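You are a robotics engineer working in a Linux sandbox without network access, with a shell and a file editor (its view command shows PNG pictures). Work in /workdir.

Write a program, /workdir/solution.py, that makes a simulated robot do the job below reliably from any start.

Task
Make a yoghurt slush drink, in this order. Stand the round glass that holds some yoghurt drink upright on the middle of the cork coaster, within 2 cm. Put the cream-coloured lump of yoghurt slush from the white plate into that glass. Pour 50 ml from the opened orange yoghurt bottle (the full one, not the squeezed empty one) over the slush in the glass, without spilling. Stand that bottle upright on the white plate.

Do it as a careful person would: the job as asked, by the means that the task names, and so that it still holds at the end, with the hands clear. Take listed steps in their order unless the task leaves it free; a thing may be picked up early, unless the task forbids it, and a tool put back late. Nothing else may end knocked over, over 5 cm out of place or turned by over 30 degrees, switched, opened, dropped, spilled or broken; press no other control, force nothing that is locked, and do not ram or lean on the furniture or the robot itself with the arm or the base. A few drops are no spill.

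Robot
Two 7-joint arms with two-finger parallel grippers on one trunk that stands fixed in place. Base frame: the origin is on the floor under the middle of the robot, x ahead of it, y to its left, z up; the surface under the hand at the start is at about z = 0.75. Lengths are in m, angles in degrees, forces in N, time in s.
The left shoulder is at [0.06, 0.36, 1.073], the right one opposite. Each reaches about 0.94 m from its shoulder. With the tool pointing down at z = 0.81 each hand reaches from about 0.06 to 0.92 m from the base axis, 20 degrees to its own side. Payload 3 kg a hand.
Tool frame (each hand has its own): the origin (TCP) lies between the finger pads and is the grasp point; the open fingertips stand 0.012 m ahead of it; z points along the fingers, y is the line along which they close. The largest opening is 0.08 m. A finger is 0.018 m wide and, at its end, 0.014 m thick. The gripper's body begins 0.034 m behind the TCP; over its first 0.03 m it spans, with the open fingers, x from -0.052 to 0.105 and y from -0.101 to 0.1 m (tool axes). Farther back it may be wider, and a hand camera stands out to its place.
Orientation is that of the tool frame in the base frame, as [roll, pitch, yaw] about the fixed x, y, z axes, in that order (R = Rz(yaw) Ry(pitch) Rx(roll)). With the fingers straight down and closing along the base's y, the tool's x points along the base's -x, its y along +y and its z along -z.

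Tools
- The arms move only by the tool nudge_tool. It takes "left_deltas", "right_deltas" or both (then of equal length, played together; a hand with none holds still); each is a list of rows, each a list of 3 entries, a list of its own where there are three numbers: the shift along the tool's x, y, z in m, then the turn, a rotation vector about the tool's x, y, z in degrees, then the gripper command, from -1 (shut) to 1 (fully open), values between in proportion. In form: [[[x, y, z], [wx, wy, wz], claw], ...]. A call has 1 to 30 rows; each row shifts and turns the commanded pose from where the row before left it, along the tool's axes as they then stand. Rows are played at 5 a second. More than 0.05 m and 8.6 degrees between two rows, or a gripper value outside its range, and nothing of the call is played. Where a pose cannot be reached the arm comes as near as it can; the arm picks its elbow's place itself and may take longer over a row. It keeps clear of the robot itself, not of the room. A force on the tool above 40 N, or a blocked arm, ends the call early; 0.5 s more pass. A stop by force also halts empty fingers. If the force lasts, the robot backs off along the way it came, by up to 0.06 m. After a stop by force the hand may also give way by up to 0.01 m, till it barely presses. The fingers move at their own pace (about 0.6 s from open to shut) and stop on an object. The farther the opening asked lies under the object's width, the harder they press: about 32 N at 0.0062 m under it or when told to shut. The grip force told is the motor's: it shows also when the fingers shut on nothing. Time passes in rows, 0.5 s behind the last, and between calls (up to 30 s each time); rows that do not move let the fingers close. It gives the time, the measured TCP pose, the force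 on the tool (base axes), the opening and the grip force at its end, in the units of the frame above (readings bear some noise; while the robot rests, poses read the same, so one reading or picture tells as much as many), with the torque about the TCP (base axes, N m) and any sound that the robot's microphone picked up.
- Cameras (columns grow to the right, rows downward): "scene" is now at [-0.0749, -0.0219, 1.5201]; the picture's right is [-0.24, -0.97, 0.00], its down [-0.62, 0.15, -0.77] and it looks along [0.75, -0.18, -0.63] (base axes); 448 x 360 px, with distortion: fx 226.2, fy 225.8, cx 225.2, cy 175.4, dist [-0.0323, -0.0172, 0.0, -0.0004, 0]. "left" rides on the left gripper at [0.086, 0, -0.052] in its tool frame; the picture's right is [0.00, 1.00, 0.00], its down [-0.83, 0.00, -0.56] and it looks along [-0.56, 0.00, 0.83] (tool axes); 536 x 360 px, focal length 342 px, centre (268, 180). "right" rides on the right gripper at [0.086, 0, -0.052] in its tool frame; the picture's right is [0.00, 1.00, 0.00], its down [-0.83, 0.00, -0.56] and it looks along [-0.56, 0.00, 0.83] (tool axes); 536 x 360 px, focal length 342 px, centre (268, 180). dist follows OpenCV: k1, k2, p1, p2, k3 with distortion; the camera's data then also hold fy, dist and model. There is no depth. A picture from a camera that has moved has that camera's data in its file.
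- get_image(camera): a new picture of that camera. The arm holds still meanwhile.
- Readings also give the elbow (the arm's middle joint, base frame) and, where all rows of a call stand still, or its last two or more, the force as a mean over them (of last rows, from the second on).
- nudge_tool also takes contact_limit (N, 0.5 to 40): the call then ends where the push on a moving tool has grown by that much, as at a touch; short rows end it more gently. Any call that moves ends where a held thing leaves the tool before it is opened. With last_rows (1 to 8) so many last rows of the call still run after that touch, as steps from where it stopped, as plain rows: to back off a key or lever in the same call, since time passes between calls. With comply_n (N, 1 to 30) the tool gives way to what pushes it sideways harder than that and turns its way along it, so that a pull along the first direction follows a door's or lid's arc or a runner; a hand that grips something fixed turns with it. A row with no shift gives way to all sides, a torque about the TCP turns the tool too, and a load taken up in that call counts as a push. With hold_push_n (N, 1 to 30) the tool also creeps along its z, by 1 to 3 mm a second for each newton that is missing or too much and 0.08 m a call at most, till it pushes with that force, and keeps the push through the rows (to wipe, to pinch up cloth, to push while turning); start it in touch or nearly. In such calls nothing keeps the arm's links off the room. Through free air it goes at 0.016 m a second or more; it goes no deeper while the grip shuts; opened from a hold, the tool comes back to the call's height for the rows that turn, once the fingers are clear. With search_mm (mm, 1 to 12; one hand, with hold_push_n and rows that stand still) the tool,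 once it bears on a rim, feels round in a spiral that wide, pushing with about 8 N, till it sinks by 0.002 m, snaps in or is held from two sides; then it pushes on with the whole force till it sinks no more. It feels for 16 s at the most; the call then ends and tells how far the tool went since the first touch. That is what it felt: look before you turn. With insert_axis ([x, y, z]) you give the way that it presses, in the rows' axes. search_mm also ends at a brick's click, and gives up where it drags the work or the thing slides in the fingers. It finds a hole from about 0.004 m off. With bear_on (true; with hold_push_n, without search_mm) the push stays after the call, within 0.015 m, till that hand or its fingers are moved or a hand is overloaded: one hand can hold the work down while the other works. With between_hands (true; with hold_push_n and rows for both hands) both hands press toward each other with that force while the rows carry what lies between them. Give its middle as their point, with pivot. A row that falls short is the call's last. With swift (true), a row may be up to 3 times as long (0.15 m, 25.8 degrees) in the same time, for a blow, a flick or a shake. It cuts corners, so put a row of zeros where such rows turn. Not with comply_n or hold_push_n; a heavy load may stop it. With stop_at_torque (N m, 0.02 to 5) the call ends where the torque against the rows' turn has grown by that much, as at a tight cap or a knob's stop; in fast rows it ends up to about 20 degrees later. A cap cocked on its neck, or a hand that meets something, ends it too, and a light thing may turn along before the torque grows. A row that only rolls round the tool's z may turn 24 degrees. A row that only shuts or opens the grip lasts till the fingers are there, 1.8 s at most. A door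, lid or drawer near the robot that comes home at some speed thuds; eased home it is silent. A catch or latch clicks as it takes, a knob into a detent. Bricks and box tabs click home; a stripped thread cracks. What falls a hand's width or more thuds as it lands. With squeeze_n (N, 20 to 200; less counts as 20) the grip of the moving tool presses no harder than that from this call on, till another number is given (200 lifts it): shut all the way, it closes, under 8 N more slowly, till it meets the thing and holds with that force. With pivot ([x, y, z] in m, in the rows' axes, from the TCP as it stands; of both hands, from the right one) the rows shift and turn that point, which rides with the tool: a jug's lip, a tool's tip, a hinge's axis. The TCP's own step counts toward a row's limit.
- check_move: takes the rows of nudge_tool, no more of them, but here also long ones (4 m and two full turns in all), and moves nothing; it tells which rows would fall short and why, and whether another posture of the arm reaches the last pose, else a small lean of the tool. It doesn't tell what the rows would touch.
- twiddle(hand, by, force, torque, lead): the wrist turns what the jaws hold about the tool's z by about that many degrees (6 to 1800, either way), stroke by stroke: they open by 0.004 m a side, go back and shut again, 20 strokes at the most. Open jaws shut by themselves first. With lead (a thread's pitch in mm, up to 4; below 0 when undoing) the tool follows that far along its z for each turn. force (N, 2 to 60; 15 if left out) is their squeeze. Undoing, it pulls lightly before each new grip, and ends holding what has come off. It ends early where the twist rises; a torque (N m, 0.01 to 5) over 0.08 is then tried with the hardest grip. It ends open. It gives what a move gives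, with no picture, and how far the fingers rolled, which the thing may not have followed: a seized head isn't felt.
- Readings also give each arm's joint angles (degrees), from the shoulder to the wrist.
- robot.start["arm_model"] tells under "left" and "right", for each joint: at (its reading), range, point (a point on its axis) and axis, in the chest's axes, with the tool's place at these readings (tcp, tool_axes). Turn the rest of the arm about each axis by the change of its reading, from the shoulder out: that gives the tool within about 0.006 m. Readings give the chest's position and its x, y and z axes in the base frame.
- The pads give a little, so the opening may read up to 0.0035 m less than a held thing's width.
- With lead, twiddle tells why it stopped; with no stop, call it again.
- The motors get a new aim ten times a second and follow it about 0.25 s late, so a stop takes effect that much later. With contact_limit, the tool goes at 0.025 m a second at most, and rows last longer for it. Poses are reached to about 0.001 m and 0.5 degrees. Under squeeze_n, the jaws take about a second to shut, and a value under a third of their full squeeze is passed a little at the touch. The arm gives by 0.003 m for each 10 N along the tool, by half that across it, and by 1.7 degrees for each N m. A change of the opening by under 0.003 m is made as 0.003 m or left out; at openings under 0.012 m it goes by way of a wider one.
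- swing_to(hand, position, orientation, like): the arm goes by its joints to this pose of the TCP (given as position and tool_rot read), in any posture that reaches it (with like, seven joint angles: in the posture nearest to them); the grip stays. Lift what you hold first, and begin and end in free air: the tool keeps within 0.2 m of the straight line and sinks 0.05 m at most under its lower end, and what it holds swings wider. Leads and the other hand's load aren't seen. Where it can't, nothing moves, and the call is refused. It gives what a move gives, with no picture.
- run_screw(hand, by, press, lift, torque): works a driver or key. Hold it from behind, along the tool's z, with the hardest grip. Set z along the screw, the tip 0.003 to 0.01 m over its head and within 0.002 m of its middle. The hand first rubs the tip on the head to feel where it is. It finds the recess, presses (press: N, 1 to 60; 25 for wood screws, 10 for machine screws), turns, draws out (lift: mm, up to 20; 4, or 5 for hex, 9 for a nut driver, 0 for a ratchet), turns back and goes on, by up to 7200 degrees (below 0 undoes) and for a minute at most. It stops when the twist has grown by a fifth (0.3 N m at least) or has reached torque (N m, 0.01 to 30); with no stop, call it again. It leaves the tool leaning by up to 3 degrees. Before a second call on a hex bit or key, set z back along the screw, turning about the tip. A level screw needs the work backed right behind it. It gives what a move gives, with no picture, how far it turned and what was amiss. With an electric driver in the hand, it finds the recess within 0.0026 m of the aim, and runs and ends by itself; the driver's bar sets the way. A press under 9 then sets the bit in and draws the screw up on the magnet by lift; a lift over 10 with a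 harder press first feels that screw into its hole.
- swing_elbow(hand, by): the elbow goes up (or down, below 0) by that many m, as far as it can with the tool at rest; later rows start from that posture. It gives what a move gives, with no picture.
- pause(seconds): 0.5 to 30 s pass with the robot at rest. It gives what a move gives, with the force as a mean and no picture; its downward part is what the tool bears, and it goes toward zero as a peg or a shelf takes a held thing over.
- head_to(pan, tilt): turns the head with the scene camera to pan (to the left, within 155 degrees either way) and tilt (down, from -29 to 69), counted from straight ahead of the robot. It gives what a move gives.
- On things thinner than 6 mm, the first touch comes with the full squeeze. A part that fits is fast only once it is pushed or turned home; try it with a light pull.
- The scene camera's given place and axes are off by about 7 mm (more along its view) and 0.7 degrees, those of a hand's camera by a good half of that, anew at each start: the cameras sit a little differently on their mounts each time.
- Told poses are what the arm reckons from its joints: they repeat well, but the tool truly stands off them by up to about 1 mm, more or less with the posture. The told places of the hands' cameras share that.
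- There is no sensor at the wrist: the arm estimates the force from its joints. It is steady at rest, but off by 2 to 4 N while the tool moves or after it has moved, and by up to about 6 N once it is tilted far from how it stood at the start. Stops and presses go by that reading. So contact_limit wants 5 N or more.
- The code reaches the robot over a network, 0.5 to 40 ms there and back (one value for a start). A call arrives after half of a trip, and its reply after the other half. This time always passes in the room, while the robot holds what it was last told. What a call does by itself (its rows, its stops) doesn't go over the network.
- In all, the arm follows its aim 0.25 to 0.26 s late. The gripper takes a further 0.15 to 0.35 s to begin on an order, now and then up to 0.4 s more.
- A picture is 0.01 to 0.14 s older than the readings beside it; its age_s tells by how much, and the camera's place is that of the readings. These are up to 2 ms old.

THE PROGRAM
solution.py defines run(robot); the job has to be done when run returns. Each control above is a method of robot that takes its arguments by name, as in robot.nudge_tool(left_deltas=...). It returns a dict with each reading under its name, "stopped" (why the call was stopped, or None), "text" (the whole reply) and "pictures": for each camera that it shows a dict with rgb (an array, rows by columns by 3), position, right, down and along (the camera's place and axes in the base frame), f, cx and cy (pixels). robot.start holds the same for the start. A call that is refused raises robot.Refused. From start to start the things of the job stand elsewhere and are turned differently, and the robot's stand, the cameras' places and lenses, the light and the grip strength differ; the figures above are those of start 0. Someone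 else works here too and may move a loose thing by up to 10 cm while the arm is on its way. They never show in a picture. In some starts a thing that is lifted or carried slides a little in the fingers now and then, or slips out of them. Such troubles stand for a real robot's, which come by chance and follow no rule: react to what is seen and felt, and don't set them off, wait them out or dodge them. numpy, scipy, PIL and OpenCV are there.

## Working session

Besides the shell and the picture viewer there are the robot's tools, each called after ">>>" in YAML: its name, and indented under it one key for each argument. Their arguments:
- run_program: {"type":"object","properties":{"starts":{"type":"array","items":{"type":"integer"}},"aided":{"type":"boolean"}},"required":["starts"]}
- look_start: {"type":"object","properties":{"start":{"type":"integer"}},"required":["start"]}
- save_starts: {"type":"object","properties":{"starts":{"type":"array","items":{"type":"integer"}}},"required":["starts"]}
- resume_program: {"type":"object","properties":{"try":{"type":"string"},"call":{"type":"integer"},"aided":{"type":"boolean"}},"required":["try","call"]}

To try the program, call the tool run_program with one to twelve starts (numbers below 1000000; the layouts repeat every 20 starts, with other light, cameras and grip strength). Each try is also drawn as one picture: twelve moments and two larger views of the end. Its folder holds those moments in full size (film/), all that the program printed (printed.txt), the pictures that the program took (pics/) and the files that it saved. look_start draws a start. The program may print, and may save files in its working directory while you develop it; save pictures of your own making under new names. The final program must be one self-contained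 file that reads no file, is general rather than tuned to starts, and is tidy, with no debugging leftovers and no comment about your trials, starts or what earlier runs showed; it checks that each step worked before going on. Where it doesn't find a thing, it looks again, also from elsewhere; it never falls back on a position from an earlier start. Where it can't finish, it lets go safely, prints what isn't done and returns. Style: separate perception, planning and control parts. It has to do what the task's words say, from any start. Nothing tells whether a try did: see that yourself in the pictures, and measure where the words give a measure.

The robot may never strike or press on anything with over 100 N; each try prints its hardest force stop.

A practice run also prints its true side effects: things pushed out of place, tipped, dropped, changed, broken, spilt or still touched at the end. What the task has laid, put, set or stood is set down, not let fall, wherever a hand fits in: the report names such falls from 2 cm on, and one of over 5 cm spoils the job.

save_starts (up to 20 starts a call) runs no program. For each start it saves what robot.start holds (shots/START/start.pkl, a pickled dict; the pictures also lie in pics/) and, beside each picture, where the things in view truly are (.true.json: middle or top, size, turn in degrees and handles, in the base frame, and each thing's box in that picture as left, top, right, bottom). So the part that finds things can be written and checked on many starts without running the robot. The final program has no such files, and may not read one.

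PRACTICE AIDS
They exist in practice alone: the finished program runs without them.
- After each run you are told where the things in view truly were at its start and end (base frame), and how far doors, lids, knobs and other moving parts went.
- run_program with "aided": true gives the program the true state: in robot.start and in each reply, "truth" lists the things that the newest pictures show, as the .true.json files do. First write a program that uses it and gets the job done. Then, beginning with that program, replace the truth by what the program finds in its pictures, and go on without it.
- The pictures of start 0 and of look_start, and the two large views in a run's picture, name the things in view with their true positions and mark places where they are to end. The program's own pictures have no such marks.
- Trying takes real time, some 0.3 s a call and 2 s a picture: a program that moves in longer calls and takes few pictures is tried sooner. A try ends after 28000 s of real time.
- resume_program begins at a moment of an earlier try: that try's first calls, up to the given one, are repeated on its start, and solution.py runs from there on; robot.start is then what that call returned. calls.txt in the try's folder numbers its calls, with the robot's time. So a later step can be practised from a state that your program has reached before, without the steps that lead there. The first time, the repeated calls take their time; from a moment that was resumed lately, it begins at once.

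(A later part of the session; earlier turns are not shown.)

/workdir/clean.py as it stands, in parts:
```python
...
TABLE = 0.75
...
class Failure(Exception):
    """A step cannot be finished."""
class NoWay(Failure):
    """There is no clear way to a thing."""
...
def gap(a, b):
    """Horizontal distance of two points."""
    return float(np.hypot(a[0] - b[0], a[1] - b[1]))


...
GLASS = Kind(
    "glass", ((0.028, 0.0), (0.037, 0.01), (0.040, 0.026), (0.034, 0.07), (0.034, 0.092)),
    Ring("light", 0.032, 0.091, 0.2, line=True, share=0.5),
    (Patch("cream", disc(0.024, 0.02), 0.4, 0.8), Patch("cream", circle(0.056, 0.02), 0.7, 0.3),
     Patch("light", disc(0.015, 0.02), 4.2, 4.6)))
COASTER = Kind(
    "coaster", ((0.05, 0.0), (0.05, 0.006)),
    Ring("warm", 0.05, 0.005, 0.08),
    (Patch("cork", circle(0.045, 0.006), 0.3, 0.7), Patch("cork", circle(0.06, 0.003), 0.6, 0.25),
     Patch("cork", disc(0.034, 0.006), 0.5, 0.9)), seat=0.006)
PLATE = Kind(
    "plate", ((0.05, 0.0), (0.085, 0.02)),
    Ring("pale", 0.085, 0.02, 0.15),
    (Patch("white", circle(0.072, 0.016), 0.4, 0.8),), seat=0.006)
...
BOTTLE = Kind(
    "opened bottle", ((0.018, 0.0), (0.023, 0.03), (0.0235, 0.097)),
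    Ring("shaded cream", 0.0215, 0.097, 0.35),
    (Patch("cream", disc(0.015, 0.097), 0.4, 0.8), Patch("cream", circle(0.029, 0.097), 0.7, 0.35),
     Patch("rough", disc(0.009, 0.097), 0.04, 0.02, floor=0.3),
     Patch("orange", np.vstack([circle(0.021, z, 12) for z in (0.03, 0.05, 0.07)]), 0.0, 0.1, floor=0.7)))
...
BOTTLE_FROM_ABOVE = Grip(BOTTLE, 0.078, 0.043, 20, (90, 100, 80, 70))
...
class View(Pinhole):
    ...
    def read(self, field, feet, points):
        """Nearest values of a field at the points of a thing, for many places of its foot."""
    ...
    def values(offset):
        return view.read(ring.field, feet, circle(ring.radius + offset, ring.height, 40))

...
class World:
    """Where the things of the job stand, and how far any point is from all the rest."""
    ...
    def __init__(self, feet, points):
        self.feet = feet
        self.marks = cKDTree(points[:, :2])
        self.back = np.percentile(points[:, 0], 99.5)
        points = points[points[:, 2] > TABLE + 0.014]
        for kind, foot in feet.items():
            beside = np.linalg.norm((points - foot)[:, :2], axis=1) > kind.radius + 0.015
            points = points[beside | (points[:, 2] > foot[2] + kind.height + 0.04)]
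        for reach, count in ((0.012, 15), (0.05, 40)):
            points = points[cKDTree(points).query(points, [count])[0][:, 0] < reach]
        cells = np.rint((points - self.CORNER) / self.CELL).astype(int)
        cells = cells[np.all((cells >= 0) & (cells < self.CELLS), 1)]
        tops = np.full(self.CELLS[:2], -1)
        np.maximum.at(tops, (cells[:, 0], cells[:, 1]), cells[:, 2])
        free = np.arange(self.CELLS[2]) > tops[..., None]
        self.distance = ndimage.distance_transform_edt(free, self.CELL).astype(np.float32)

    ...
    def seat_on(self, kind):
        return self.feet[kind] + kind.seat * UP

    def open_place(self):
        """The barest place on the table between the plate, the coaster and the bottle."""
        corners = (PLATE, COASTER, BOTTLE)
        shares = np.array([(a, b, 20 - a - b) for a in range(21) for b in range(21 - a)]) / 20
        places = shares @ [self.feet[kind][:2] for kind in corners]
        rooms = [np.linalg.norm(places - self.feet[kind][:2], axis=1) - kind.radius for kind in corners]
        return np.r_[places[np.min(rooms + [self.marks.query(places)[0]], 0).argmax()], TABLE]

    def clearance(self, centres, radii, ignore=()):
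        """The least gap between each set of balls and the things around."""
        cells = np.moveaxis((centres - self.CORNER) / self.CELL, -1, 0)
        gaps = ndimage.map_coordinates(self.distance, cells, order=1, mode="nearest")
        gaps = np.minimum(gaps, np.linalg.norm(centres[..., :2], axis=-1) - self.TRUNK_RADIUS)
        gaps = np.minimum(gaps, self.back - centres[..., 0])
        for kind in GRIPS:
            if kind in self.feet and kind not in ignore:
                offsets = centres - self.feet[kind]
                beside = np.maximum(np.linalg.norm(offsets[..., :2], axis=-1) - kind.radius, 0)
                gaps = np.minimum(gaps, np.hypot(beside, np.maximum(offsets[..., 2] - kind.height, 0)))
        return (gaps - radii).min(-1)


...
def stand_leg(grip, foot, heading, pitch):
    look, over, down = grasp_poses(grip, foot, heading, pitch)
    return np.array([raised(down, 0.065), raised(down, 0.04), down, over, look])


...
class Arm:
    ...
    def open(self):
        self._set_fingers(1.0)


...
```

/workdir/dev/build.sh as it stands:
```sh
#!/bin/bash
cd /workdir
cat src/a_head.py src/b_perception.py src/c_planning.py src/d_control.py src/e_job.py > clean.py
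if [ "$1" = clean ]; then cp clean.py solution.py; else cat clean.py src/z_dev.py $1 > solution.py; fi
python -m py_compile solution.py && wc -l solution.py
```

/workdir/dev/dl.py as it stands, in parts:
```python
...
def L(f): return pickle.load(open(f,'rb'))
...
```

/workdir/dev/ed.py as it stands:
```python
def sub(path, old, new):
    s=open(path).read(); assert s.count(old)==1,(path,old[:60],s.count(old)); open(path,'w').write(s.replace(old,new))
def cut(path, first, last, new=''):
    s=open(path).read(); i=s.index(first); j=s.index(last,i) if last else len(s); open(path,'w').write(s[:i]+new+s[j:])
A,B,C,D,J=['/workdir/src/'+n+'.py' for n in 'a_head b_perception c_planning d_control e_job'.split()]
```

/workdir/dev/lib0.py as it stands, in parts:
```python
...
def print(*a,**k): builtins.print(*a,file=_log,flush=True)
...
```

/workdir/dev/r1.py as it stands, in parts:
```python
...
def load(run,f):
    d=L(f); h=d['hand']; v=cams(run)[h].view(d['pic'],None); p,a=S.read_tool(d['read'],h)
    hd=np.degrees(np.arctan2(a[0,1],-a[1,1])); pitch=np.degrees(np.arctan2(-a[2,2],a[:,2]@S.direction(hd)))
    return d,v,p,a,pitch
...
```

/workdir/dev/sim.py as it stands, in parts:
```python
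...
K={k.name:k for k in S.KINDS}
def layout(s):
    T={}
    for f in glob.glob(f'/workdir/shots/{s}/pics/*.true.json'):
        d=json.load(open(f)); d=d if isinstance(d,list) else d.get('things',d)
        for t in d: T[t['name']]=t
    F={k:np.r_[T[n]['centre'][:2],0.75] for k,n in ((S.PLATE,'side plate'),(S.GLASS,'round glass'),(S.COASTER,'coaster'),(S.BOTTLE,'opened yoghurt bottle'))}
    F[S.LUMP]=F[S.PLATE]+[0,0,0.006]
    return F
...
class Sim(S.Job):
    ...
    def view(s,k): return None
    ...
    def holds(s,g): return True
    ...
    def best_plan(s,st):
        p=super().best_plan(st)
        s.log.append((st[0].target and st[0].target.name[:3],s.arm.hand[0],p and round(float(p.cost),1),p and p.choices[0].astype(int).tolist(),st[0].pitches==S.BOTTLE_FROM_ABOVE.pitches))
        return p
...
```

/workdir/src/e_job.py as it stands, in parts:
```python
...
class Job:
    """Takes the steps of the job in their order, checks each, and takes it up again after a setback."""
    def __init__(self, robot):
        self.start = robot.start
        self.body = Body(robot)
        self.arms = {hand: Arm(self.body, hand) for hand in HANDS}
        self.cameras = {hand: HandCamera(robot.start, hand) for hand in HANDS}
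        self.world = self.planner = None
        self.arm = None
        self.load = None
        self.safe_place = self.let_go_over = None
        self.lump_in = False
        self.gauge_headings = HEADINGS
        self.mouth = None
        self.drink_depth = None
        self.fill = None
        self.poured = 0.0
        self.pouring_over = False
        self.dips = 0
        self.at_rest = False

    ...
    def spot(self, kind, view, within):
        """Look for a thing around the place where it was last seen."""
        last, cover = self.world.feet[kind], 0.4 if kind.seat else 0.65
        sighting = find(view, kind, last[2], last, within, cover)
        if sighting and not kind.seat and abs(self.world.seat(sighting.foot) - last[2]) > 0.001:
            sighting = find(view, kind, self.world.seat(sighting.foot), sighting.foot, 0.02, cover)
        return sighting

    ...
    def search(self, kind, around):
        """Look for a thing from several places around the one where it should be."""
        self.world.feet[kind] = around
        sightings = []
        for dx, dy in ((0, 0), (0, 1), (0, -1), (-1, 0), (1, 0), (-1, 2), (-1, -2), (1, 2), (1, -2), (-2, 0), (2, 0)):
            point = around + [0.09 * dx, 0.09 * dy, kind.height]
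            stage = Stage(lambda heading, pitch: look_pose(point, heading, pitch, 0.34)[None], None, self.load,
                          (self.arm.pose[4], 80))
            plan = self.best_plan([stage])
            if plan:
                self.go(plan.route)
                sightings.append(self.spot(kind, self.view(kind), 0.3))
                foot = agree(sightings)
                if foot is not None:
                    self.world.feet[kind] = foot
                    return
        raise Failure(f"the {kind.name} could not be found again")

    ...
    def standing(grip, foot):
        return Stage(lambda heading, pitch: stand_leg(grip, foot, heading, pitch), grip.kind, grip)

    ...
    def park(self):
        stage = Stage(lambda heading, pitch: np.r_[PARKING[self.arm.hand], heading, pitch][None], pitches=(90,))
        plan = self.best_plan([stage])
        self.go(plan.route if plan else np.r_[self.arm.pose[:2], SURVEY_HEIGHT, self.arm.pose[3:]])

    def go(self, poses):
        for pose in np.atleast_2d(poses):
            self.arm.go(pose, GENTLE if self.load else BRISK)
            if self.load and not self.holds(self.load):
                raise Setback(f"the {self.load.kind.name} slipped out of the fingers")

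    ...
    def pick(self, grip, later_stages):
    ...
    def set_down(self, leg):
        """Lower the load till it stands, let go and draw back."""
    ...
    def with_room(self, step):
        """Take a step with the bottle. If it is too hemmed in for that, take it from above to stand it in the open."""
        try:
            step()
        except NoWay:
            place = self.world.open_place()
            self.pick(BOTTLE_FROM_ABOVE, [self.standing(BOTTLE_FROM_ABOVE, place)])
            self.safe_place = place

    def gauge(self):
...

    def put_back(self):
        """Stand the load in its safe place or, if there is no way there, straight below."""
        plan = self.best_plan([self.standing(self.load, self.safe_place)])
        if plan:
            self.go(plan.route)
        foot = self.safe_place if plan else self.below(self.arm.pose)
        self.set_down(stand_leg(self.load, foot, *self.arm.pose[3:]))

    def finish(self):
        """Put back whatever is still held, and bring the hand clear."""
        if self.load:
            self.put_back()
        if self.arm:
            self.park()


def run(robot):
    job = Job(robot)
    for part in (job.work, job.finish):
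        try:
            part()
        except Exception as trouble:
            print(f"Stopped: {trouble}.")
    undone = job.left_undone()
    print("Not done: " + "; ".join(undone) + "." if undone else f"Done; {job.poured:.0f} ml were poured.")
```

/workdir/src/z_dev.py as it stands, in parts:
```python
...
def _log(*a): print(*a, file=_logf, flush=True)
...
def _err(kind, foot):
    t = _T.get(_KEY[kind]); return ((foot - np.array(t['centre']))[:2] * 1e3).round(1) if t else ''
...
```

```bash
cd /workdir && for s in 305 306 307; do echo == $s; cat runs/043_start$s/printed.txt | head -30; grep -v '^    t' runs/043_start$s/log.txt | cut -c1-200 | head -60; done
```

```text
== 305
found opened bottle [-2.1 -1.6]
Trying again: the drink in the bottle could not be seen.
Trying again: the right arm did not get through a move (stopped in row 5 (right hand): the held thing left the tool; the commanded pose is now the measured one).
found opened bottle [-2.8 -0.9]
Stopped: there were too many setbacks.
Not done: pour 50 ml (0 ml were poured); stand the bottle on the plate; let the drink come to rest.
world {'glass': (array([ 0.799, -0.058,  0.75 ]), array([-3.4,  0.9])), 'coaster': (array([0.654, 0.   , 0.75 ]), array([-3.8,  2.2])), 'plate': (array([ 0.438, -0.129,  0.75 ]), array([-2.4,  1. ])),
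DISTURB 5 ['opened bottle'] (-0.08, 0.05)
  plans left n=37 0.2s 2.65
  plans right n=90 2.3s 1.38
  plans right n=90 2.3s 1.38
PLAN right (1.38, [[255.0, 95.0], [270.0, 95.0]], 'z', array([1.2  , 1.001, 1.001])) 05:02:19
  p16 spot glass 0.015 (1.0, array([ 0.801, -0.06 ,  0.75 ]), array([-0.8, -1.1]))
  p17 spot glass 0.012 (1.0, array([ 0.802, -0.06 ,  0.75 ]), array([-0.4, -0.8]))
  plans right n=24 0.1s 1.15
PLAN right (1.15, [[270.0, 95.0]], 'z', array([0.868, 0.899, 0.899])) 05:02:40
  p18 spot coaster 0.015 (1.0, array([ 0.658, -0.003,  0.75 ]), array([-0.3, -1.3]))
  p19 spot coaster 0.012 (1.0, array([ 0.658, -0.004,  0.75 ]), array([-0.2, -2. ]))
  p20 spot glass 0.015 (0.98, array([ 0.658, -0.004,  0.756]), array([-0.9, -0.4]))
  p21 spot coaster 0.015 (1.0, array([ 0.658, -0.004,  0.75 ]), array([-0.3, -1.6]))
  plans left n=19 0.0s 0.15
  plans right n=15 0.0s 0.04
  plans right n=15 0.0s 0.04
PLAN right (0.04, [[270.0, 107.0]], 'z', array([1.007, 0.943, 0.943])) 05:03:09
  plans right n=28 0.0s 0.04
PLAN right (0.04, [[270.0, 107.0]], 'z', array([0.943, 1.117, 1.117])) 05:03:13
  p23 spot opened bottle 0.3 (0.28, array([0.511, 0.317, 0.75 ]), array([-192.5,  208.4]))
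  plans right n=8 0.0s 0.04
PLAN right (0.04, [[255.0, 107.0]], 'z', array([1.117, 1.117, 1.117])) 05:03:16
  p24 spot opened bottle 0.3 (0.49, array([0.513, 0.315, 0.75 ]), array([-190.5,  206.4]))
  plans right n=37 0.1s 0.07
PLAN right (0.07, [[240.0, 107.0]], 'z', array([1.117, 1.117, 1.117])) 05:03:19
  p25 spot opened bottle 0.3 (0.95, array([0.701, 0.107, 0.75 ]), array([-2.1, -2. ]))
  plans right n=38 0.1s 0.01
PLAN right (0.01, [[255.0, 107.0]], 'z', array([1.117, 1.117, 1.117])) 05:03:22
  p26 spot opened bottle 0.3 (1.0, array([0.701, 0.108, 0.75 ]), array([-2.2, -1.1]))
  plans left n=20 0.0s 0.16
  plans right n=10 0.0s 0.07
  plans right n=10 0.0s 0.07
PLAN right (0.07, [[240.0, 107.0]], 'z', array([1.117, 0.943, 0.943])) 05:03:29
MEASURE p27 gauge 8.3 fill 102.1 tilt 67.2
  plans left n=0 0.6s []
  plans right n=0 0.2s []
  plans left n=90 2.7s 0.54
  plans right n=90 1.6s 0.52
  plans right n=90 1.5s 0.52
PLAN right (0.52, [[210.0, 90.0], [195.0, 90.0]], 'z', array([0.943, 1.007, 1.007])) 05:03:44
  p28 spot opened bottle 0.015 (1.0, array([0.701, 0.108, 0.75 ]), array([-1.9, -0.9]))
  p29 spot opened bottle 0.012 (1.0, array([0.702, 0.108, 0.75 ]), array([-1.1, -0.9]))
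  plans right n=23 0.1s 0.41
PLAN right (0.41, [[195.0, 90.0]], 'z', array([0.97 , 0.97 , 0.893])) 05:04:07
  plans left n=0 0.9s []
  plans right n=0 1.0s []
  plans left n=90 1.5s 2.34
  plans right n=90 1.6s 2.15
  plans right n=90 1.6s 2.15
PLAN right (2.15, [[195.0, 90.0], [195.0, 90.0]], 'z', array([1.007, 1.007, 1.007])) 05:05:49
  p30 spot opened bottle 0.015 (0.71, array([ 0.549, -0.039,  0.75 ]), array([-2.2, -1.3]))
  p31 spot opened bottle 0.012 (0.99, array([ 0.549, -0.04 ,  0.75 ]), array([-2.3, -0.9]))
  plans right n=10 0.0s 2.1
PLAN right (2.1, [[195.0, 90.0]], 'z', array([0.868, 0.893, 0.893])) 05:06:27
  plans left n=0 0.9s []
  plans right n=0 0.7s []
  plans left n=90 2.0s 1.49
  plans right n=90 2.0s 1.41
  plans right n=90 1.9s 1.41
== 306
found opened bottle [-0.7 -1.3]
Trying again: the opened bottle was not seen where it was expected.
Stopped: there were too many setbacks.
Not done: pour 50 ml (0 ml were poured); stand the bottle on the plate; let the drink come to rest.
world {'glass': (array([ 0.801, -0.11 ,  0.75 ]), array([-1.2, -0.6])), 'coaster': (array([0.366, 0.17 , 0.75 ]), array([-1.6, -0.1])), 'plate': (array([ 0.438, -0.18 ,  0.75 ]), array([-1.6, -0. ])),
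  plans left n=0 0.1s []
  plans right n=90 2.8s 1.44
  plans right n=90 2.7s 1.44
PLAN right (1.44, [[-105.0, 95.0], [-60.0, 95.0]], 'z', array([1.2  , 1.001, 1.001])) 05:02:14
  p16 spot glass 0.015 (0.96, array([ 0.802, -0.11 ,  0.75 ]), array([-0.5, -1.5]))
  p17 spot glass 0.012 (0.95, array([ 0.802, -0.11 ,  0.75 ]), array([ 0.3, -1.2]))
  plans right n=16 0.1s 1.19
PLAN right (1.19, [[-60.0, 95.0]], 'z', array([0.868, 0.899, 0.899])) 05:02:32
  p18 spot coaster 0.015 (1.0, array([0.369, 0.169, 0.75 ]), array([ 0.8, -1.2]))
  p19 spot coaster 0.012 (1.0, array([0.369, 0.168, 0.75 ]), array([ 1.1, -2.1]))
  p20 spot glass 0.015 (1.0, array([0.369, 0.168, 0.756]), array([ 0.4, -0.8]))
  p21 spot coaster 0.015 (1.0, array([0.369, 0.168, 0.75 ]), array([ 0.6, -1.8]))
  plans left n=14 0.0s 0.19
  plans right n=0 0.0s []
  plans right n=24 0.0s 0.19
PLAN right (0.19, [[-150.0, 90.0]], 'z', array([1.007, 1.2  , 1.2  ])) 05:03:07
  plans left n=14 0.1s 0.19
PLAN left (0.19, [[195.0, 107.0]], 'z', array([1.2  , 0.943, 0.943])) 05:03:14
MEASURE p22 gauge 6.9 fill 104.0 tilt 66.5
DISTURB 6 ['opened bottle'] (-0.05, -0.05)
  plans left n=0 0.8s []
  plans right n=0 0.8s []
  plans left n=90 1.7s 0.18
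  plans right n=90 0.5s 0.62
  plans left n=90 1.6s 0.18
PLAN left (0.18, [[195.0, 90.0], [180.0, 90.0]], 'z', array([0.943, 1.007, 1.007])) 05:03:30
  p23 spot opened bottle 0.015 None
  plans left n=42 0.0s 0.02
PLAN left (0.02, [[195.0, 90.0]], 'z', array([1.007, 1.095, 1.095])) 05:03:33
  p24 spot opened bottle 0.3 (0.92, array([0.778, 0.164, 0.75 ]), array([-0.9, -1.6]))
  plans left n=46 0.0s 0.02
PLAN left (0.02, [[210.0, 90.0]], 'z', array([1.095, 1.095, 1.095])) 05:03:36
  p25 spot opened bottle 0.3 (1.0, array([0.778, 0.165, 0.75 ]), array([-0.5, -0.9]))
  plans left n=0 0.7s []
  plans right n=0 0.7s []
  plans left n=90 0.9s 0.44
  plans right n=0 0.0s []
  plans left n=90 0.9s 0.44
PLAN left (0.44, [[225.0, 100.0], [210.0, 100.0]], 'z', array([1.095, 1.006, 1.006])) 05:03:49
  p26 spot opened bottle 0.015 (1.0, array([0.779, 0.165, 0.75 ]), array([-0.2, -1.1]))
  p27 spot opened bottle 0.012 (0.9, array([0.778, 0.165, 0.75 ]), array([-1.2, -1.2]))
  plans left n=21 0.0s 0.17
PLAN left (0.17, [[210.0, 100.0]], 'z', array([0.868, 0.893, 0.893])) 05:04:13
  plans left n=0 1.2s []
  plans right n=0 1.1s []
  plans left n=90 1.4s 0.14
  plans right n=90 1.2s 0.35
  plans left n=90 1.3s 0.14
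PLAN left (0.14, [[210.0, 90.0], [195.0, 90.0]], 'z', array([1.006, 1.007, 1.007])) 05:05:18
  p28 spot opened bottle 0.015 (1.0, array([0.555, 0.062, 0.75 ]), array([-0.4, -0.8]))
  p29 spot opened bottle 0.012 (1.0, array([0.554, 0.062, 0.75 ]), array([-1.4, -0.9]))
  plans left n=21 0.0s 0.1
PLAN left (0.1, [[195.0, 90.0]], 'z', array([0.868, 0.893, 0.893])) 05:05:47
  plans left n=0 1.2s []
  plans right n=0 1.3s []
  plans left n=90 0.8s 0.37
  plans right n=90 0.7s 0.44
  plans left n=90 0.8s 0.37
PLAN left (0.37, [[150.0, 80.0], [120.0, 80.0]], 'z', array([1.007, 1.009, 1.009])) 05:07:03
== 307
Trying again: the right arm did not get through a move (stopped in row 5 (right hand): the held thing left the tool; the commanded pose is now the measured one).
found glass [0.4 1.1]
Trying again: the right arm did not get through a move (stopped in row 5 (right hand): the held thing left the tool; the commanded pose is now the measured one).
found glass [0.9 0.9]
Trying again: the right arm did not get through a move (stopped in row 5 (right hand): the held thing left the tool; the commanded pose is now the measured one).
found opened bottle [-1.6 -1.3]
found plate [ 0.3 -0.2]
Trying again: the plate was not seen where it was expected.
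Stopped: the right arm did not get through a move (stopped in row 7 (right hand): the force on the tool passed its limit at 40 N (the readings are from after the stop); the commanded pose is now the measured one).
Not done: pour 50 ml (0 ml were poured); stand the bottle on the plate; let the drink come to rest.
world {'glass': (array([ 0.802, -0.007,  0.75 ]), array([-0.2,  2.3])), 'coaster': (array([0.555, 0.097, 0.75 ]), array([-1.1,  3. ])), 'plate': (array([ 0.441, -0.08 ,  0.75 ]), array([1.1, 0. ])), '
  plans left n=90 0.8s 1.73
  plans right n=90 1.6s 1.47
  plans right n=90 1.6s 1.47
PLAN right (1.47, [[-150.0, 95.0], [-135.0, 95.0]], 'z', array([1.2  , 1.001, 1.001])) 05:02:19
  p16 spot glass 0.015 (1.0, array([ 0.803, -0.008,  0.75 ]), array([0.5, 0.8]))
  p17 spot glass 0.012 (0.83, array([ 0.802, -0.009,  0.75 ]), array([-0.3, -0. ]))
  plans right n=8 0.1s 0.06
PLAN right (0.06, [[-150.0, 95.0]], 'z', array([0.92 , 1.092, 1.092])) 05:03:02
  p18 spot glass 0.3 (0.96, array([ 0.804, -0.008,  0.75 ]), array([0.4, 1. ]))
  plans right n=3 0.1s 0.05
PLAN right (0.05, [[-150.0, 95.0]], 'z', array([1.092, 1.092, 1.092])) 05:03:06
  p19 spot glass 0.3 (0.88, array([ 0.804, -0.008,  0.75 ]), array([0.4, 1.2]))
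  plans left n=90 0.5s 1.92
  plans right n=90 0.9s 1.41
  plans right n=90 0.9s 1.41
PLAN right (1.41, [[-150.0, 95.0], [-135.0, 95.0]], 'z', array([1.092, 1.001, 1.001])) 05:03:13
  p20 spot glass 0.015 (1.0, array([ 0.804, -0.008,  0.75 ]), array([-0.4,  0.7]))
  p21 spot glass 0.012 (0.7, array([ 0.8  , -0.009,  0.75 ]), array([-3.8,  0.1]))
  plans right n=8 0.0s 0.06
PLAN right (0.06, [[-150.0, 95.0]], 'z', array([0.92 , 1.092, 1.092])) 05:03:49
  p22 spot glass 0.3 (0.96, array([ 0.8  , -0.009,  0.75 ]), array([1.1, 1. ]))
  plans right n=3 0.0s 0.05
PLAN right (0.05, [[-150.0, 95.0]], 'z', array([1.092, 1.092, 1.092])) 05:03:53
  p23 spot glass 0.3 (0.96, array([ 0.8  , -0.009,  0.75 ]), array([0.8, 0.8]))
  plans left n=90 0.7s 1.36
  plans right n=90 1.2s 0.92
  plans right n=90 1.2s 0.92
PLAN right (0.92, [[-150.0, 95.0], [-135.0, 95.0]], 'z', array([1.092, 1.001, 1.001])) 05:04:01
  p24 spot glass 0.015 (1.0, array([ 0.799, -0.009,  0.75 ]), array([0.4, 0.6]))
  p25 spot glass 0.012 (0.81, array([ 0.797, -0.01 ,  0.75 ]), array([-1.7,  0.2]))
  plans right n=24 0.1s 0.75
PLAN right (0.75, [[-135.0, 95.0]], 'z', array([0.868, 0.899, 0.899])) 05:04:18
  p26 spot coaster 0.015 (1.0, array([0.556, 0.094, 0.75 ]), array([-0.2,  0.3]))
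  p27 spot coaster 0.012 (1.0, array([0.555, 0.094, 0.75 ]), array([-0.7, -0.2]))
  p28 spot glass 0.015 (0.95, array([0.555, 0.094, 0.756]), array([0.1, 1.1]))
  p29 spot coaster 0.015 (1.0, array([0.556, 0.095, 0.75 ]), array([0.2, 0.8]))
  plans left n=19 0.0s 0.17
  plans right n=9 0.0s 0.06
  plans right n=9 0.0s 0.06
PLAN right (0.06, [[-135.0, 107.0]], 'z', array([1.007, 0.943, 0.943])) 05:04:45
MEASURE p30 gauge 6.3 fill 104.7 tilt 66.2
DISTURB 7 ['plate'] (0.0, 0.095)
  plans left n=90 0.7s 0.98
  plans right n=39 0.3s 1.11
  plans right n=39 0.3s 1.11
PLAN right (1.11, [[15.0, 46.0], [30.0, 46.0]], 'z', array([0.943, 0.981, 0.981])) 05:04:51
  p31 spot opened bottle 0.015 (0.87, array([0.743, 0.118, 0.75 ]), array([-0.6, -0.7]))
  p32 spot opened bottle 0.012 (0.78, array([0.744, 0.117, 0.75 ]), array([-0.3, -1.5]))
  plans right n=8 0.1s 0.06
PLAN right (0.06, [[15.0, 46.0]], 'z', array([0.92 , 1.077, 1.077])) 05:05:30
  p33 spot opened bottle 0.3 (0.86, array([0.741, 0.116, 0.75 ]), array([-2.2, -2.1]))
  plans right n=7 0.0s 0.03
PLAN right (0.03, [[15.0, 46.0]], 'z', array([1.077, 1.077, 1.077])) 05:05:34
  p34 spot opened bottle 0.3 (0.82, array([0.742, 0.118, 0.75 ]), array([-1.1, -0.4]))
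  plans left n=90 0.7s 0.97
  plans right n=69 0.4s 0.84
  plans right n=69 0.4s 0.84
PLAN right (0.84, [[0.0, 46.0], [30.0, 46.0]], 'z', array([1.077, 0.981, 0.981])) 05:05:39
  p35 spot opened bottle 0.015 (0.88, array([0.742, 0.117, 0.75 ]), array([-0.5, -1. ]))
```

```bash
cd /workdir && grep -n '' runs/043_start307/log.txt | tail -48 | cut -c1-230; ls runs/043_start307 | head -80 | tr '\n' ' '
```

```text
101:    t150.1 r n16 [0.6903, 0.1029, 0.9624] w 0.08 F [1.3, -1.4, -1.1] q [32, 58, 16, 46, -27, 81, -74] 
102:    t153.8 r n16 [0.6539, 0.1, 0.9801] w 0.08 F [0.8, -2.0, -2.3] q [26, 31, 12, 100, -72, 20, -97] 
103:  p31 spot opened bottle 0.015 (0.87, array([0.743, 0.118, 0.75 ]), array([-0.6, -0.7]))
104:    t155.4 r n5 [0.7194, 0.1127, 0.8791] w 0.08 F [1.5, -2.4, -0.5] q [27, 51, 9, 81, -74, 17, -98] 
105:  p32 spot opened bottle 0.012 (0.78, array([0.744, 0.117, 0.75 ]), array([-0.3, -1.5]))
106:    t159.0 r n15 [0.7444, 0.1174, 0.8282] w 0.08 F [1.6, -1.0, 0.0] q [27, 61, 8, 70, -73, 17, -100] 
107:    t162.2 r n3 [0.7443, 0.1178, 0.8285] w 0.0426 F [1.5, -0.5, -0.7] q [27, 61, 8, 70, -73, 17, -100] 
108:    t165.0 r n5 [0.7429, 0.1184, 0.8684] w 0.025 F [1.9, -1.4, -0.6] q [26, 56, 10, 74, -72, 18, -103] stopped in row 5 (right hand): the held thing left the tool; the commanded pose is now the measured one
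109:    t168.8 r n3 [0.7431, 0.1181, 0.8682] w 0.08 F [0.3, -1.3, -0.7] q [26, 56, 10, 74, -72, 18, -103] 
110:    t171.1 r n4 [0.743, 0.1183, 0.9198] w 0.08 F [1.9, -1.4, -1.8] q [24, 51, 13, 77, -67, 21, -109] 
111:    t172.3 r n3 [0.743, 0.1182, 0.9197] w 0.08 F [1.9, -1.3, -1.7] q [24, 51, 13, 77, -67, 21, -109] 
112:  plans right n=8 0.1s 0.06
113:PLAN right (0.06, [[15.0, 46.0]], 'z', array([0.92 , 1.077, 1.077])) 05:05:30
114:    t175.5 r n8 [0.6281, 0.0892, 1.0774] w 0.08 F [1.7, -2.5, -2.0] q [20, 18, 20, 106, -58, 25, -111] 
115:  p33 spot opened bottle 0.3 (0.86, array([0.741, 0.116, 0.75 ]), array([-2.2, -2.1]))
116:  plans right n=7 0.0s 0.03
117:PLAN right (0.03, [[15.0, 46.0]], 'z', array([1.077, 1.077, 1.077])) 05:05:34
118:    t177.1 r n4 [0.6286, 0.1775, 1.0771] w 0.08 F [1.2, -1.3, -0.4] q [28, 29, 21, 90, -59, 34, -110] 
119:  p34 spot opened bottle 0.3 (0.82, array([0.742, 0.118, 0.75 ]), array([-1.1, -0.4]))
120:  plans left n=90 0.7s 0.97
121:  plans right n=69 0.4s 0.84
122:  plans right n=69 0.4s 0.84
123:PLAN right (0.84, [[0.0, 46.0], [30.0, 46.0]], 'z', array([1.077, 0.981, 0.981])) 05:05:39
124:    t180.4 r n5 [0.6498, 0.1169, 0.9806] w 0.08 F [1.5, -2.3, -0.3] q [31, 33, 13, 95, -69, 36, -88] 
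125:  p35 spot opened bottle 0.015 (0.88, array([0.742, 0.117, 0.75 ]), array([-0.5, -1. ]))
126:    t182.0 r n5 [0.7183, 0.1171, 0.8791] w 0.08 F [2.1, -1.5, -1.7] q [31, 51, 9, 78, -72, 32, -88] 
127:  p36 spot opened bottle 0.012 (0.78, array([0.743, 0.116, 0.75 ]), array([ 0.1, -1.7]))
128:    t185.7 r n15 [0.7428, 0.1175, 0.828] w 0.08 F [0.4, -3.1, -1.0] q [31, 61, 8, 69, -72, 30, -89] 
129:    t188.6 r n3 [0.7428, 0.1178, 0.8283] w 0.043 F [0.1, -2.2, -0.7] q [31, 61, 8, 68, -72, 30, -89] 
130:    t191.2 r n5 [0.7425, 0.1165, 0.8676] w 0.043 F [-1.5, -1.5, -3.7] q [30, 56, 10, 72, -70, 31, -92] 
131:  plans right n=10 0.1s 0.63
132:PLAN right (0.63, [[30.0, 46.0]], 'z', array([0.97 , 0.97 , 0.899])) 05:05:59
133:    t193.4 r n8 [0.742, 0.1174, 0.9704] w 0.043 F [1.8, -1.8, -2.7] q [28, 47, 13, 75, -64, 37, -100] 
134:    t197.5 r n18 [0.4413, 0.0141, 0.9696] w 0.0427 F [1.8, -1.5, -2.2] q [26, 2, 12, 137, -114, 7, -60] 
135:    t199.2 r n6 [0.441, 0.0151, 0.8987] w 0.0427 F [1.7, -1.4, -2.1] q [25, 12, 16, 134, -136, 14, -38] 
136:  p37 spot plate 0.015 (0.27, array([0.441, 0.019, 0.75 ]), array([ 1.5, 99.1]))
137:  plans right n=10 0.0s 0.37
138:PLAN right (0.37, [[-180.0, 46.0]], 'z', array([0.899, 1.   , 1.   ])) 05:06:27
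139:    t205.5 r n28 [0.5, 0.0144, 0.9494] w 0.0425 F [1.7, -2.0, -2.9] q [39, 29, 15, 98, -40, 87, -37] 
140:    t211.7 r n28 [0.5601, 0.0151, 0.9996] w 0.0425 F [1.1, 0.6, -0.2] q [25, 46, 6, 62, 18, 111, 32] 
141:  p38 spot plate 0.3 (1.0, array([ 0.44, -0.08,  0.75]), array([ 0. , -0.3]))
142:  plans right n=9 0.0s 0.02
143:PLAN right (0.02, [[-195.0, 46.0]], 'z', array([1., 1., 1.])) 05:07:19
144:    t213.9 r n6 [0.555, 0.0742, 0.9999] w 0.0425 F [-1.3, -0.2, -1.2] q [27, 45, 7, 64, 27, 102, 47] 
145:  p39 spot plate 0.3 (1.0, array([ 0.441, -0.08 ,  0.75 ]), array([ 0.6, -0.2]))
146:  plans right n=0 0.0s []
147:PLAN right None 05:07:30
148:    t218.3 r n8 [0.5572, 0.0753, 0.9203] w 0.0424 F [-0.6, -2.3, 2.4] q [28, 51, 7, 66, 26, 95, 44] stopped in row 7 (right hand): the force on the tool passed its limit at 40 N (the readings are from after the
calls.txt film film.png log.txt p01.pkl p02.pkl p03.pkl p04.pkl p05.pkl p06.pkl p07.pkl p08.pkl p09.pkl p10.pkl p11.pkl p12.pkl p13.pkl p14.pkl p15.pkl p16.pkl p17.pkl p18.pkl p19.pkl p20.pkl p21.pkl p22.pkl p23.pkl p24.pkl p25.pkl p26.pkl p27.pkl p28.pkl p29.pkl p30.pkl p31.pkl p32.pkl p33.pkl p34.pkl p35.pkl p36.pkl p37.pkl p38.pkl p39.pkl pics printed.txt solution.py start.pkl world.pkl 
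```

```bash
cd /workdir && ls runs | tr '\n' ' ' | cut -c1-3000; ls runs/042_start208 | grep -v pkl; cat dev/sim.py | head -120
```

```text
002_start0 003_start0 004_start0 005_start0 006_start13 006_start17 006_start18 006_start2 006_start3 006_start5 006_start6 006_start9 007_start0 007_start13 007_start22 007_start7 008_start0 008_start13 009_start0 010_start0 010_start13 011_start0 012_start0 013_start0 014_start0 015_start0 016_start0 017_start1 017_start12 017_start16 017_start18 017_start27 017_start4 017_start6 017_start9 018_start16 018_start33 018_start45 018_start58 018_start62 018_start71 019_start16 019_start45 020_start26 020_start29 020_start33 020_start36 021_start26 022_start26 023_start26 024_start26 025_start26 026_start29 027_start29 028_start29 029_start29 030_start26 031_start101 031_start106 031_start109 031_start113 031_start116 031_start118 032_start200 032_start202 032_start203 032_start204 032_start205 032_start206 032_start207 032_start209 033_start202 034_start202 035_start202 036_start202 037_start202 038_start202 039_start202 040_start202 041_start202 042_start208 042_start210 042_start211 042_start212 042_start214 042_start215 042_start217 042_start219 043_start300 043_start301 043_start302 043_start303 043_start304 043_start305 043_start306 043_start307 
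calls.txt
film
film.png
log.txt
pics
printed.txt
solution.py
from dl import *
import json,time,io,contextlib
from scipy.spatial.transform import Rotation as R
K={k.name:k for k in S.KINDS}
def layout(s):
    T={}
    for f in glob.glob(f'/workdir/shots/{s}/pics/*.true.json'):
        d=json.load(open(f)); d=d if isinstance(d,list) else d.get('things',d)
        for t in d: T[t['name']]=t
    F={k:np.r_[T[n]['centre'][:2],0.75] for k,n in ((S.PLATE,'side plate'),(S.GLASS,'round glass'),(S.COASTER,'coaster'),(S.BOTTLE,'opened yoghurt bottle'))}
    F[S.LUMP]=F[S.PLATE]+[0,0,0.006]
    return F
def cloud(run,plate):
    feet,p=L(run+'/world.pkl')
    for n,foot in feet.items():
        k=K[n]; p=p[(np.linalg.norm((p-foot)[:,:2],axis=1)>k.radius+0.015)|(p[:,2]>foot[2]+k.height+0.04)]
    return p-feet['plate']+plate
class Fake:
    Refused=RuntimeError
    def __init__(s,start):
        s.start=start; s.r=dict(start); s.k={h:S.Kinematics(start,h) for h in S.HANDS}; s.t=0; s.width=0.08; s.worst=0
    def nudge_tool(s,**kw):
        h='left' if 'left_deltas' in kw else 'right'
        p,a=S.read_tool(s.r,h); q=np.array(s.r[h+'_joint angles'],float)[None]; s.r=dict(s.r)
        for d,w,c in kw[h+'_deltas']:
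            assert np.linalg.norm(d)<0.0501 and np.linalg.norm(w)<8.61,(d,w)
            p=p+a@d; a=a@R.from_rotvec(w,degrees=True).as_matrix(); s.t+=0.2
            hd=np.degrees(np.arctan2(a[0,1],-a[1,1])); pt=np.degrees(np.arctan2(-a[2,2],a[:,2]@S.direction(hd)))
            q,m,_=s.k[h].follow(q,np.r_[p,hd,pt][None]); s.worst=max(s.worst,m[0])
        s.t+=0.5
        s.r.update({h+'_position':p,h+'_tool_rot':R.from_matrix(a).as_euler('xyz',degrees=True),h+'_joint angles':q[0],'stopped':None})
        return s.r
    def pause(s,seconds): s.t+=seconds; return s.r
    def check_move(s,**kw): return {}
class Sim(S.Job):
    def __init__(s,robot,F,pts): super().__init__(robot); s.F,s.pts,s.log=F,pts,[]
    def survey(s):
        for arm in s.arms.values():
            arm.go([np.r_[arm.pose[:2],S.SURVEY_HEIGHT,arm.pose[3:]],np.r_[S.PARKING[arm.hand],arm.pose[3:]]],S.BRISK)
        for h,arm in s.arms.items():
            home=arm.pose
            for x,y,pt in S.SURVEY_STATIONS[h]: arm.go(np.r_[x,y,S.SURVEY_HEIGHT,home[3],pt],S.BRISK)
            arm.go(home,S.BRISK)
        s.world=S.World(dict(s.F),s.pts); s.planner=S.Planner(s.start,s.world)
    def view(s,k): return None
    def confirm(s,k): pass
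    def recheck(s,k,r): pass
    def holds(s,g): return True
    def look_into_bottle(s): return None,None
    def best_plan(s,st):
        p=super().best_plan(st)
        s.log.append((st[0].target and st[0].target.name[:3],s.arm.hand[0],p and round(float(p.cost),1),p and p.choices[0].astype(int).tolist(),st[0].pitches==S.BOTTLE_FROM_ABOVE.pitches))
        return p
S.find_mouth=lambda *a:None; S.find_level=lambda *a:0.046; S.gauge_bottle=lambda *a:0.007; S.shows_slush=lambda *a:True; S.shows_sloshing=lambda *a:False
def trial(s,run,seed=None):
    F=layout(s); pts=cloud(run,F[S.PLATE]); moved=''
    if seed is not None:
        rng=np.random.default_rng(seed); tall=S.cKDTree(pts[pts[:,2]>0.764][:,:2])
        for _ in range(200):
            k=(S.GLASS,S.COASTER,S.BOTTLE,S.BOTTLE)[rng.integers(4)]; f=F[k]+S.direction(rng.uniform(0,360))*rng.uniform(0.05,0.1)
            if tall.query(f[:2])[0]>k.radius+0.015 and f[0]>0.29 and all(S.gap(f,F[o])>k.radius+o.radius+0.015 for o in F if o is not k): F[k]=f; moved=f'{k.name} {f[:2].round(2)}'; break
    robot=Fake(L(f'shots/{s}/start.pkl')); j=Sim(robot,F,pts); err=''; t=time.time()
    try: j.work(); j.finish()
    except S.Failure as e: err=str(e)
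    return j,robot,err,moved,time.time()-t
if __name__=='__main__':
    runs=sorted(os.path.dirname(f) for f in glob.glob('runs/0[12]*/world.pkl'))
    mode,n0,n1=sys.argv[1],int(sys.argv[2]),int(sys.argv[3])
    for i in range(n0,n1):
        s=i%20; run=runs[(i*7+i//20)%len(runs)]
        j,robot,err,moved,dt=trial(s,run,i if mode=='m' else None)
        top=sum(x[4] for x in j.log); worst=max((x for x in j.log if x[2]),key=lambda x:x[2],default=())
        print(i,s,run[5:],moved,f't{robot.t:.0f} cpu{dt:.0f} miss{robot.worst*1e3:.0f}','TOP'*top,worst[:4],'FAIL '+err+str(j.log[-1:]) if err else '',flush=True)
```

```bash
cd /workdir && cat > dev/m1.py <<'EOF'
from sim import *
for f in sorted(glob.glob('runs/0*/world.pkl')):
    s=int(f.split('start')[1].split('/')[0]); F=layout(s%20); feet,_=L(f)
    d={n[:5]:round(1e3*S.gap(v,F[K[n]])) for n,v in feet.items() if n in K}
    if max(d.values())>9: print(f,d)
print('done')
EOF
cd /workdir && python dev/m1.py 2>&1 | tail -30; grep -l -i 'not seen' runs/*/printed.txt
```

```text
done
runs/010_start13/printed.txt
runs/020_start29/printed.txt
runs/031_start101/printed.txt
runs/031_start109/printed.txt
runs/043_start300/printed.txt
runs/043_start301/printed.txt
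runs/043_start302/printed.txt
runs/043_start303/printed.txt
runs/043_start304/printed.txt
runs/043_start306/printed.txt
runs/043_start307/printed.txt
```

```bash
cd /workdir && cat > /tmp/e1.py <<'EOF'
import sys; sys.path.insert(0,'dev')
from ed import *
sub(C,'''        self.marks = cKDTree(points[:, :2])
''','''        shares = np.array([(a, b, 20 - a - b) for a in range(21) for b in range(21 - a)]) / 20
        self.places = np.vstack([shares @ [(*feet[kind][:2], TABLE) for kind in corners]
                                 for corners in itertools.combinations((GLASS, COASTER, PLATE, BOTTLE), 3)])
        self.bareness = cKDTree(points[:, :2]).query(self.places[:, :2])[0]
''')
s=open(C).read()
a=s.index('    def open_place(self):'); b=s.index('    def clearance(self')
s=s[:a]+'''    def open_places(self):
        """Bare places on the table between where the things first stood, the barest first."""
        rooms = [np.linalg.norm((self.places - foot)[:, :2], axis=1) - kind.radius for kind, foot in self.feet.items()]
        rooms, chosen = np.min(rooms + [self.bareness], 0), []
        for index in np.argsort(-rooms):
            if rooms[index] > 0.045 and all(gap(self.places[index], other) > 0.06 for other in chosen):
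                chosen.append(self.places[index])
        return chosen

'''+s[b:]
open(C,'w').write(s)
sub(J,'''            place = self.world.open_place()
            self.pick(BOTTLE_FROM_ABOVE, [self.standing(BOTTLE_FROM_ABOVE, place)])
            self.safe_place = place
''','''            places = self.world.open_places()
            if self.bottle_shifts == 3 or not places:
                raise
            self.pick(BOTTLE_FROM_ABOVE, [self.standing(BOTTLE_FROM_ABOVE, places[0])])
            self.safe_place = places[0]
            self.bottle_shifts += 1
''')
sub(J,'''        self.dips = 0
''','''        self.bottle_shifts = self.dips = 0
''')
s=open(J).read()
a=s.index('    def put_back(self):'); b=s.index('def run(robot)')
s=s[:a]+'''    def put_back(self):
        """Stand the load in its safe place or, if there is no way there, in an open one."""
        for foot in [self.safe_place] + self.world.open_places():
            plan = self.best_plan([self.standing(self.load, foot)])
            if plan:
                self.go(plan.route)
                self.set_down(stand_leg(self.load, foot, *plan.choices[0]))
                return
        raise Failure(f"no place was found for putting down the {self.load.kind.name}")

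    def finish(self):
        """Put back whatever is still held, and bring the hand clear."""
        if self.load and self.holds(self.load):
            self.put_back()
        self.load = None
        if self.arm:
            self.park()


'''+s[b:]
open(J,'w').write(s)
sub(J,'''                sightings.append(self.spot(kind, self.view(kind), 0.3))
''','''                sightings.append(self.spot(kind, self.view(kind), 0.13 if abs(dx) + abs(dy) < 2 else 0.3))
''')
EOF
python /tmp/e1.py && dev/build.sh clean && cat dev/dl.py | head -20 && cat > dev/m2.py <<'EOF'
from sim import *
for f in sorted(glob.glob('runs/04[23]*/world.pkl'))+sorted(glob.glob('runs/032*/world.pkl')):
    feet,p=L(f); w=S.World({K[n]:v for n,v in feet.items()},p)
    w.feet[S.GLASS]=w.seat_on(S.COASTER); w.feet.pop(S.LUMP)
    print(f[5:17],[x[:2].round(2).tolist() for x in w.open_places()])
EOF
python dev/m2.py
```

```text
1472 solution.py
import sys; sys.path.insert(0,'/workdir'); sys.path.insert(0,'/workdir/dev')
import pickle,glob,os,numpy as np,cv2
from PIL import Image
import clean as S
np.set_printoptions(precision=4,suppress=True,linewidth=200)
def L(f): return pickle.load(open(f,'rb'))
_C={}
def cams(run):
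    if run not in _C:
        f=f'{run}/cams.pkl'; st=L(f'{run}/start.pkl'); out={h:S.HandCamera(st,h) for h in S.HANDS}
        if os.path.exists(f):
            for h,(g,p,a) in L(f).items(): out[h].gains=g; out[h].mount=S.Pinhole(p,a,st['pictures'][h])
        else:
            ds=[L(x) for x in sorted(glob.glob(f'{run}/p[0-9][0-9].pkl'))[:15]]
            for h in S.HANDS: out[h].calibrate([d['pic'] for d in ds if d['hand']==h])
            pickle.dump({h:(c.gains,c.mount.position,c.mount.axes) for h,c in out.items()},open(f,'wb'))
        _C[run]=out
    return _C[run]
def view(f,run=None,blockers=()):
    d=L(f); h=d['hand']; v=cams(run or os.path.dirname(f))[h].view(d['pic'],d['read'][h+'_grip_width'],blockers)
042_start208 [[0.58, 0.08], [0.7, 0.04], [0.55, 0.03], [0.64, 0.05], [0.61, 0.14], [0.72, -0.02], [0.74, 0.09], [0.51, -0.04], [0.64, 0.19], [0.71, 0.2]]
042_start210 [[0.52, -0.09], [0.59, -0.2], [0.56, -0.01], [0.55, -0.15], [0.71, -0.18]]
042_start211 [[0.59, 0.02], [0.63, -0.03], [0.56, 0.08], [0.64, -0.1], [0.67, 0.02], [0.52, 0.13], [0.52, -0.01], [0.59, 0.13], [0.57, -0.06], [0.63, 0.08], [0.69, -0.04], [0.49, 0.07], [0.6, -0.15], [0.63, 0.2], [0.73, 0.06], [0.69, -0.13], [0.7, 0.23], [0.47, -0.03], [0.56, 0.18], [0.44, 0.1], [0.61, 0.26], [0.75, -0.01]]
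042_start212 [[0.62, -0.01], [0.57, 0.03], [0.63, -0.08], [0.67, 0.02], [0.65, -0.14], [0.57, 0.09], [0.63, 0.05], [0.57, -0.05], [0.51, 0.0], [0.53, 0.15], [0.69, -0.06], [0.59, -0.13], [0.44, -0.01], [0.63, 0.11], [0.51, 0.07], [0.74, 0.0], [0.68, 0.08]]
042_start214 [[0.67, 0.04], [0.62, 0.08], [0.62, 0.15], [0.68, -0.02], [0.69, -0.09], [0.73, 0.03], [0.62, 0.01], [0.56, 0.1], [0.71, 0.09], [0.57, 0.19], [0.66, 0.22], [0.51, 0.05], [0.68, 0.14], [0.77, 0.08], [0.73, -0.06], [0.45, 0.02], [0.62, -0.06], [0.79, 0.02], [0.68, 0.28]]
042_start215 [[0.56, 0.01], [0.55, -0.05], [0.68, 0.04], [0.62, 0.02], [0.58, -0.15]]
042_start217 [[0.6, -0.02], [0.67, -0.11], [0.61, -0.1], [0.69, -0.18], [0.53, 0.01], [0.66, -0.05], [0.56, -0.07], [0.64, 0.03], [0.74, -0.08], [0.67, -0.24], [0.58, 0.06], [0.63, -0.18], [0.74, -0.15], [0.74, -0.22], [0.5, -0.04], [0.72, -0.02], [0.51, -0.11], [0.78, -0.03], [0.65, 0.09], [0.56, -0.16]]
042_start219 [[0.68, 0.04], [0.68, -0.03], [0.66, 0.11], [0.69, -0.09], [0.74, 0.05], [0.61, 0.03], [0.74, -0.02], [0.63, -0.06], [0.61, 0.14], [0.73, 0.12], [0.54, 0.03], [0.79, 0.09], [0.79, 0.02], [0.76, -0.08]]
043_start300 [[0.69, -0.18], [0.7, -0.11], [0.75, -0.03], [0.64, -0.14], [0.67, 0.13], [0.7, 0.18], [0.71, 0.02], [0.79, 0.02], [0.78, 0.17], [0.63, -0.2], [0.68, -0.04], [0.75, -0.16], [0.76, -0.09], [0.58, -0.12], [0.67, 0.06]]
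043_start301 [[0.58, 0.07], [0.62, 0.02], [0.68, -0.06], [0.51, 0.04], [0.53, 0.1], [0.69, -0.14], [0.65, 0.08], [0.43, -0.0], [0.55, -0.01], [0.61, -0.05], [0.69, -0.0], [0.73, -0.1], [0.74, -0.03], [0.46, 0.07], [0.48, -0.03], [0.62, -0.12]]
043_start302 [[0.57, -0.07], [0.64, -0.19], [0.51, -0.05], [0.6, -0.14], [0.62, -0.03], [0.7, -0.17], [0.55, -0.01]]
043_start303 [[0.7, -0.13], [0.57, 0.01], [0.65, -0.08], [0.5, 0.01], [0.61, 0.07], [0.59, -0.05], [0.75, -0.09], [0.64, -0.02], [0.63, -0.15], [0.54, 0.06]]
043_start304 [[0.55, 0.05], [0.7, 0.07], [0.62, 0.05]]
043_start305 [[0.58, -0.1], [0.55, -0.04]]
043_start306 [[0.55, 0.06], [0.61, -0.0], [0.63, -0.06], [0.49, 0.05], [0.58, 0.13], [0.67, 0.02], [0.64, -0.13], [0.4, 0.01], [0.61, 0.06], [0.51, 0.11], [0.55, -0.01], [0.57, -0.06], [0.69, -0.04], [0.73, 0.06], [0.46, -0.01], [0.49, 0.17], [0.43, 0.06], [0.63, 0.17], [0.78, 0.08], [0.71, -0.11], [0.75, -0.01]]
043_start307 [[0.66, -0.04], [0.68, 0.02], [0.6, -0.03], [0.66, 0.1]]
032_start200 [[0.69, -0.15], [0.73, -0.05], [0.63, -0.13], [0.76, -0.0], [0.69, 0.17], [0.65, -0.2], [0.68, -0.09], [0.74, -0.18], [0.7, 0.02], [0.74, -0.11], [0.67, 0.11], [0.75, 0.17], [0.57, -0.11], [0.8, -0.06], [0.8, 0.05]]
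032_start202 [[0.57, -0.07], [0.64, -0.19], [0.6, -0.15], [0.51, -0.06], [0.62, -0.04], [0.7, -0.17], [0.53, -0.13]]
032_start203 [[0.69, -0.13], [0.58, 0.0], [0.63, -0.06], [0.5, 0.01], [0.6, 0.06], [0.75, -0.1], [0.7, -0.07], [0.64, -0.15], [0.54, 0.06], [0.54, -0.05], [0.65, 0.0]]
032_start204 [[0.7, 0.07], [0.56, 0.05], [0.63, 0.05]]
032_start205 [[0.58, -0.1], [0.55, -0.04]]
032_start206 [[0.56, 0.05], [0.61, 0.0], [0.63, -0.06], [0.5, 0.03], [0.56, 0.11], [0.68, 0.01], [0.64, -0.13], [0.44, 0.02], [0.62, 0.06], [0.55, -0.02], [0.5, 0.1], [0.59, 0.17], [0.58, -0.09], [0.73, 0.06], [0.7, -0.06], [0.49, 0.17], [0.49, -0.04], [0.64, 0.13], [0.41, -0.04], [0.75, -0.01], [0.39, 0.07], [0.71, -0.13]]
032_start207 [[0.66, -0.03], [0.67, 0.03], [0.6, -0.03], [0.67, 0.09]]
032_start209 [[0.63, -0.0], [0.66, 0.06], [0.64, -0.08], [0.6, 0.21], [0.62, 0.13], [0.56, -0.0], [0.73, 0.11], [0.6, 0.06], [0.69, -0.01], [0.63, 0.26], [0.73, 0.04], [0.58, -0.08], [0.56, 0.16], [0.69, 0.25], [0.71, -0.08], [0.5, 0.0]]
```

```bash
cd /workdir && python - <<'EOF' > /tmp/co.txt
import sys; sys.path.insert(0,'dev')
from sim import *
print({i:layout(i)[S.COASTER][:2].round(3).tolist()+layout(i)[S.GLASS][:2].round(3).tolist() for i in range(20)})
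EOF
cat > dev/x_n.py <<EOF


_CO = $(cat /tmp/co.txt)
_SC = {
 5: ('survey', None, [BOTTLE], (-0.08, 0.05)),
 7: ('check_lump', None, [PLATE], (0.0, 0.095)),
 8: ('check_lump', None, [BOTTLE], (-0.06, -0.07)),
 9: ('noway', None, [], None),
 10: ('fail', None, [], None),
 11: ('confirm', PLATE, [PLATE], (0.05, 0.06)),
}
_run0 = run
def run(robot):
    T = {t['name']: t['centre'] for t in robot.start['truth']}
    key = np.r_[T['coaster'][:2], T['round glass'][:2]]
    idx = min(_CO, key=lambda i: np.linalg.norm(_CO[i] - key)); name, arg, kinds, shift = _SC[idx]
    done = []
    if name == 'noway':
        f = Job.fetch_bottle
        def g(self):
            if not done:
                done.append(1); raise NoWay('made up')
            return f(self)
        Job.fetch_bottle = g
    elif name == 'fail':
        def g(self):
            self.safe_place = np.array([1.4, 0.0, 0.75]); raise Failure('made up')
        Job.check_grip = g
    else:
        f = getattr(Job, name)
        def g(self, *a):
            r = f(self, *a)
            if not done and (arg is None or a[0] is arg):
                done.append(1)
                for k in kinds: self.world.feet[k] = self.world.feet[k] + np.r_[shift, 0]
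                _log('DISTURB', idx, [k.name for k in kinds], shift)
            return r
        setattr(Job, name, g)
    s0 = Job.search
    def s1(self, kind, around): s0(self, kind, around); print('found', kind.name, _err(kind, self.world.feet[kind]))
    Job.search = s1
    _run0(robot)
EOF
dev/build.sh dev/x_n.py
```

```text
1566 solution.py
```

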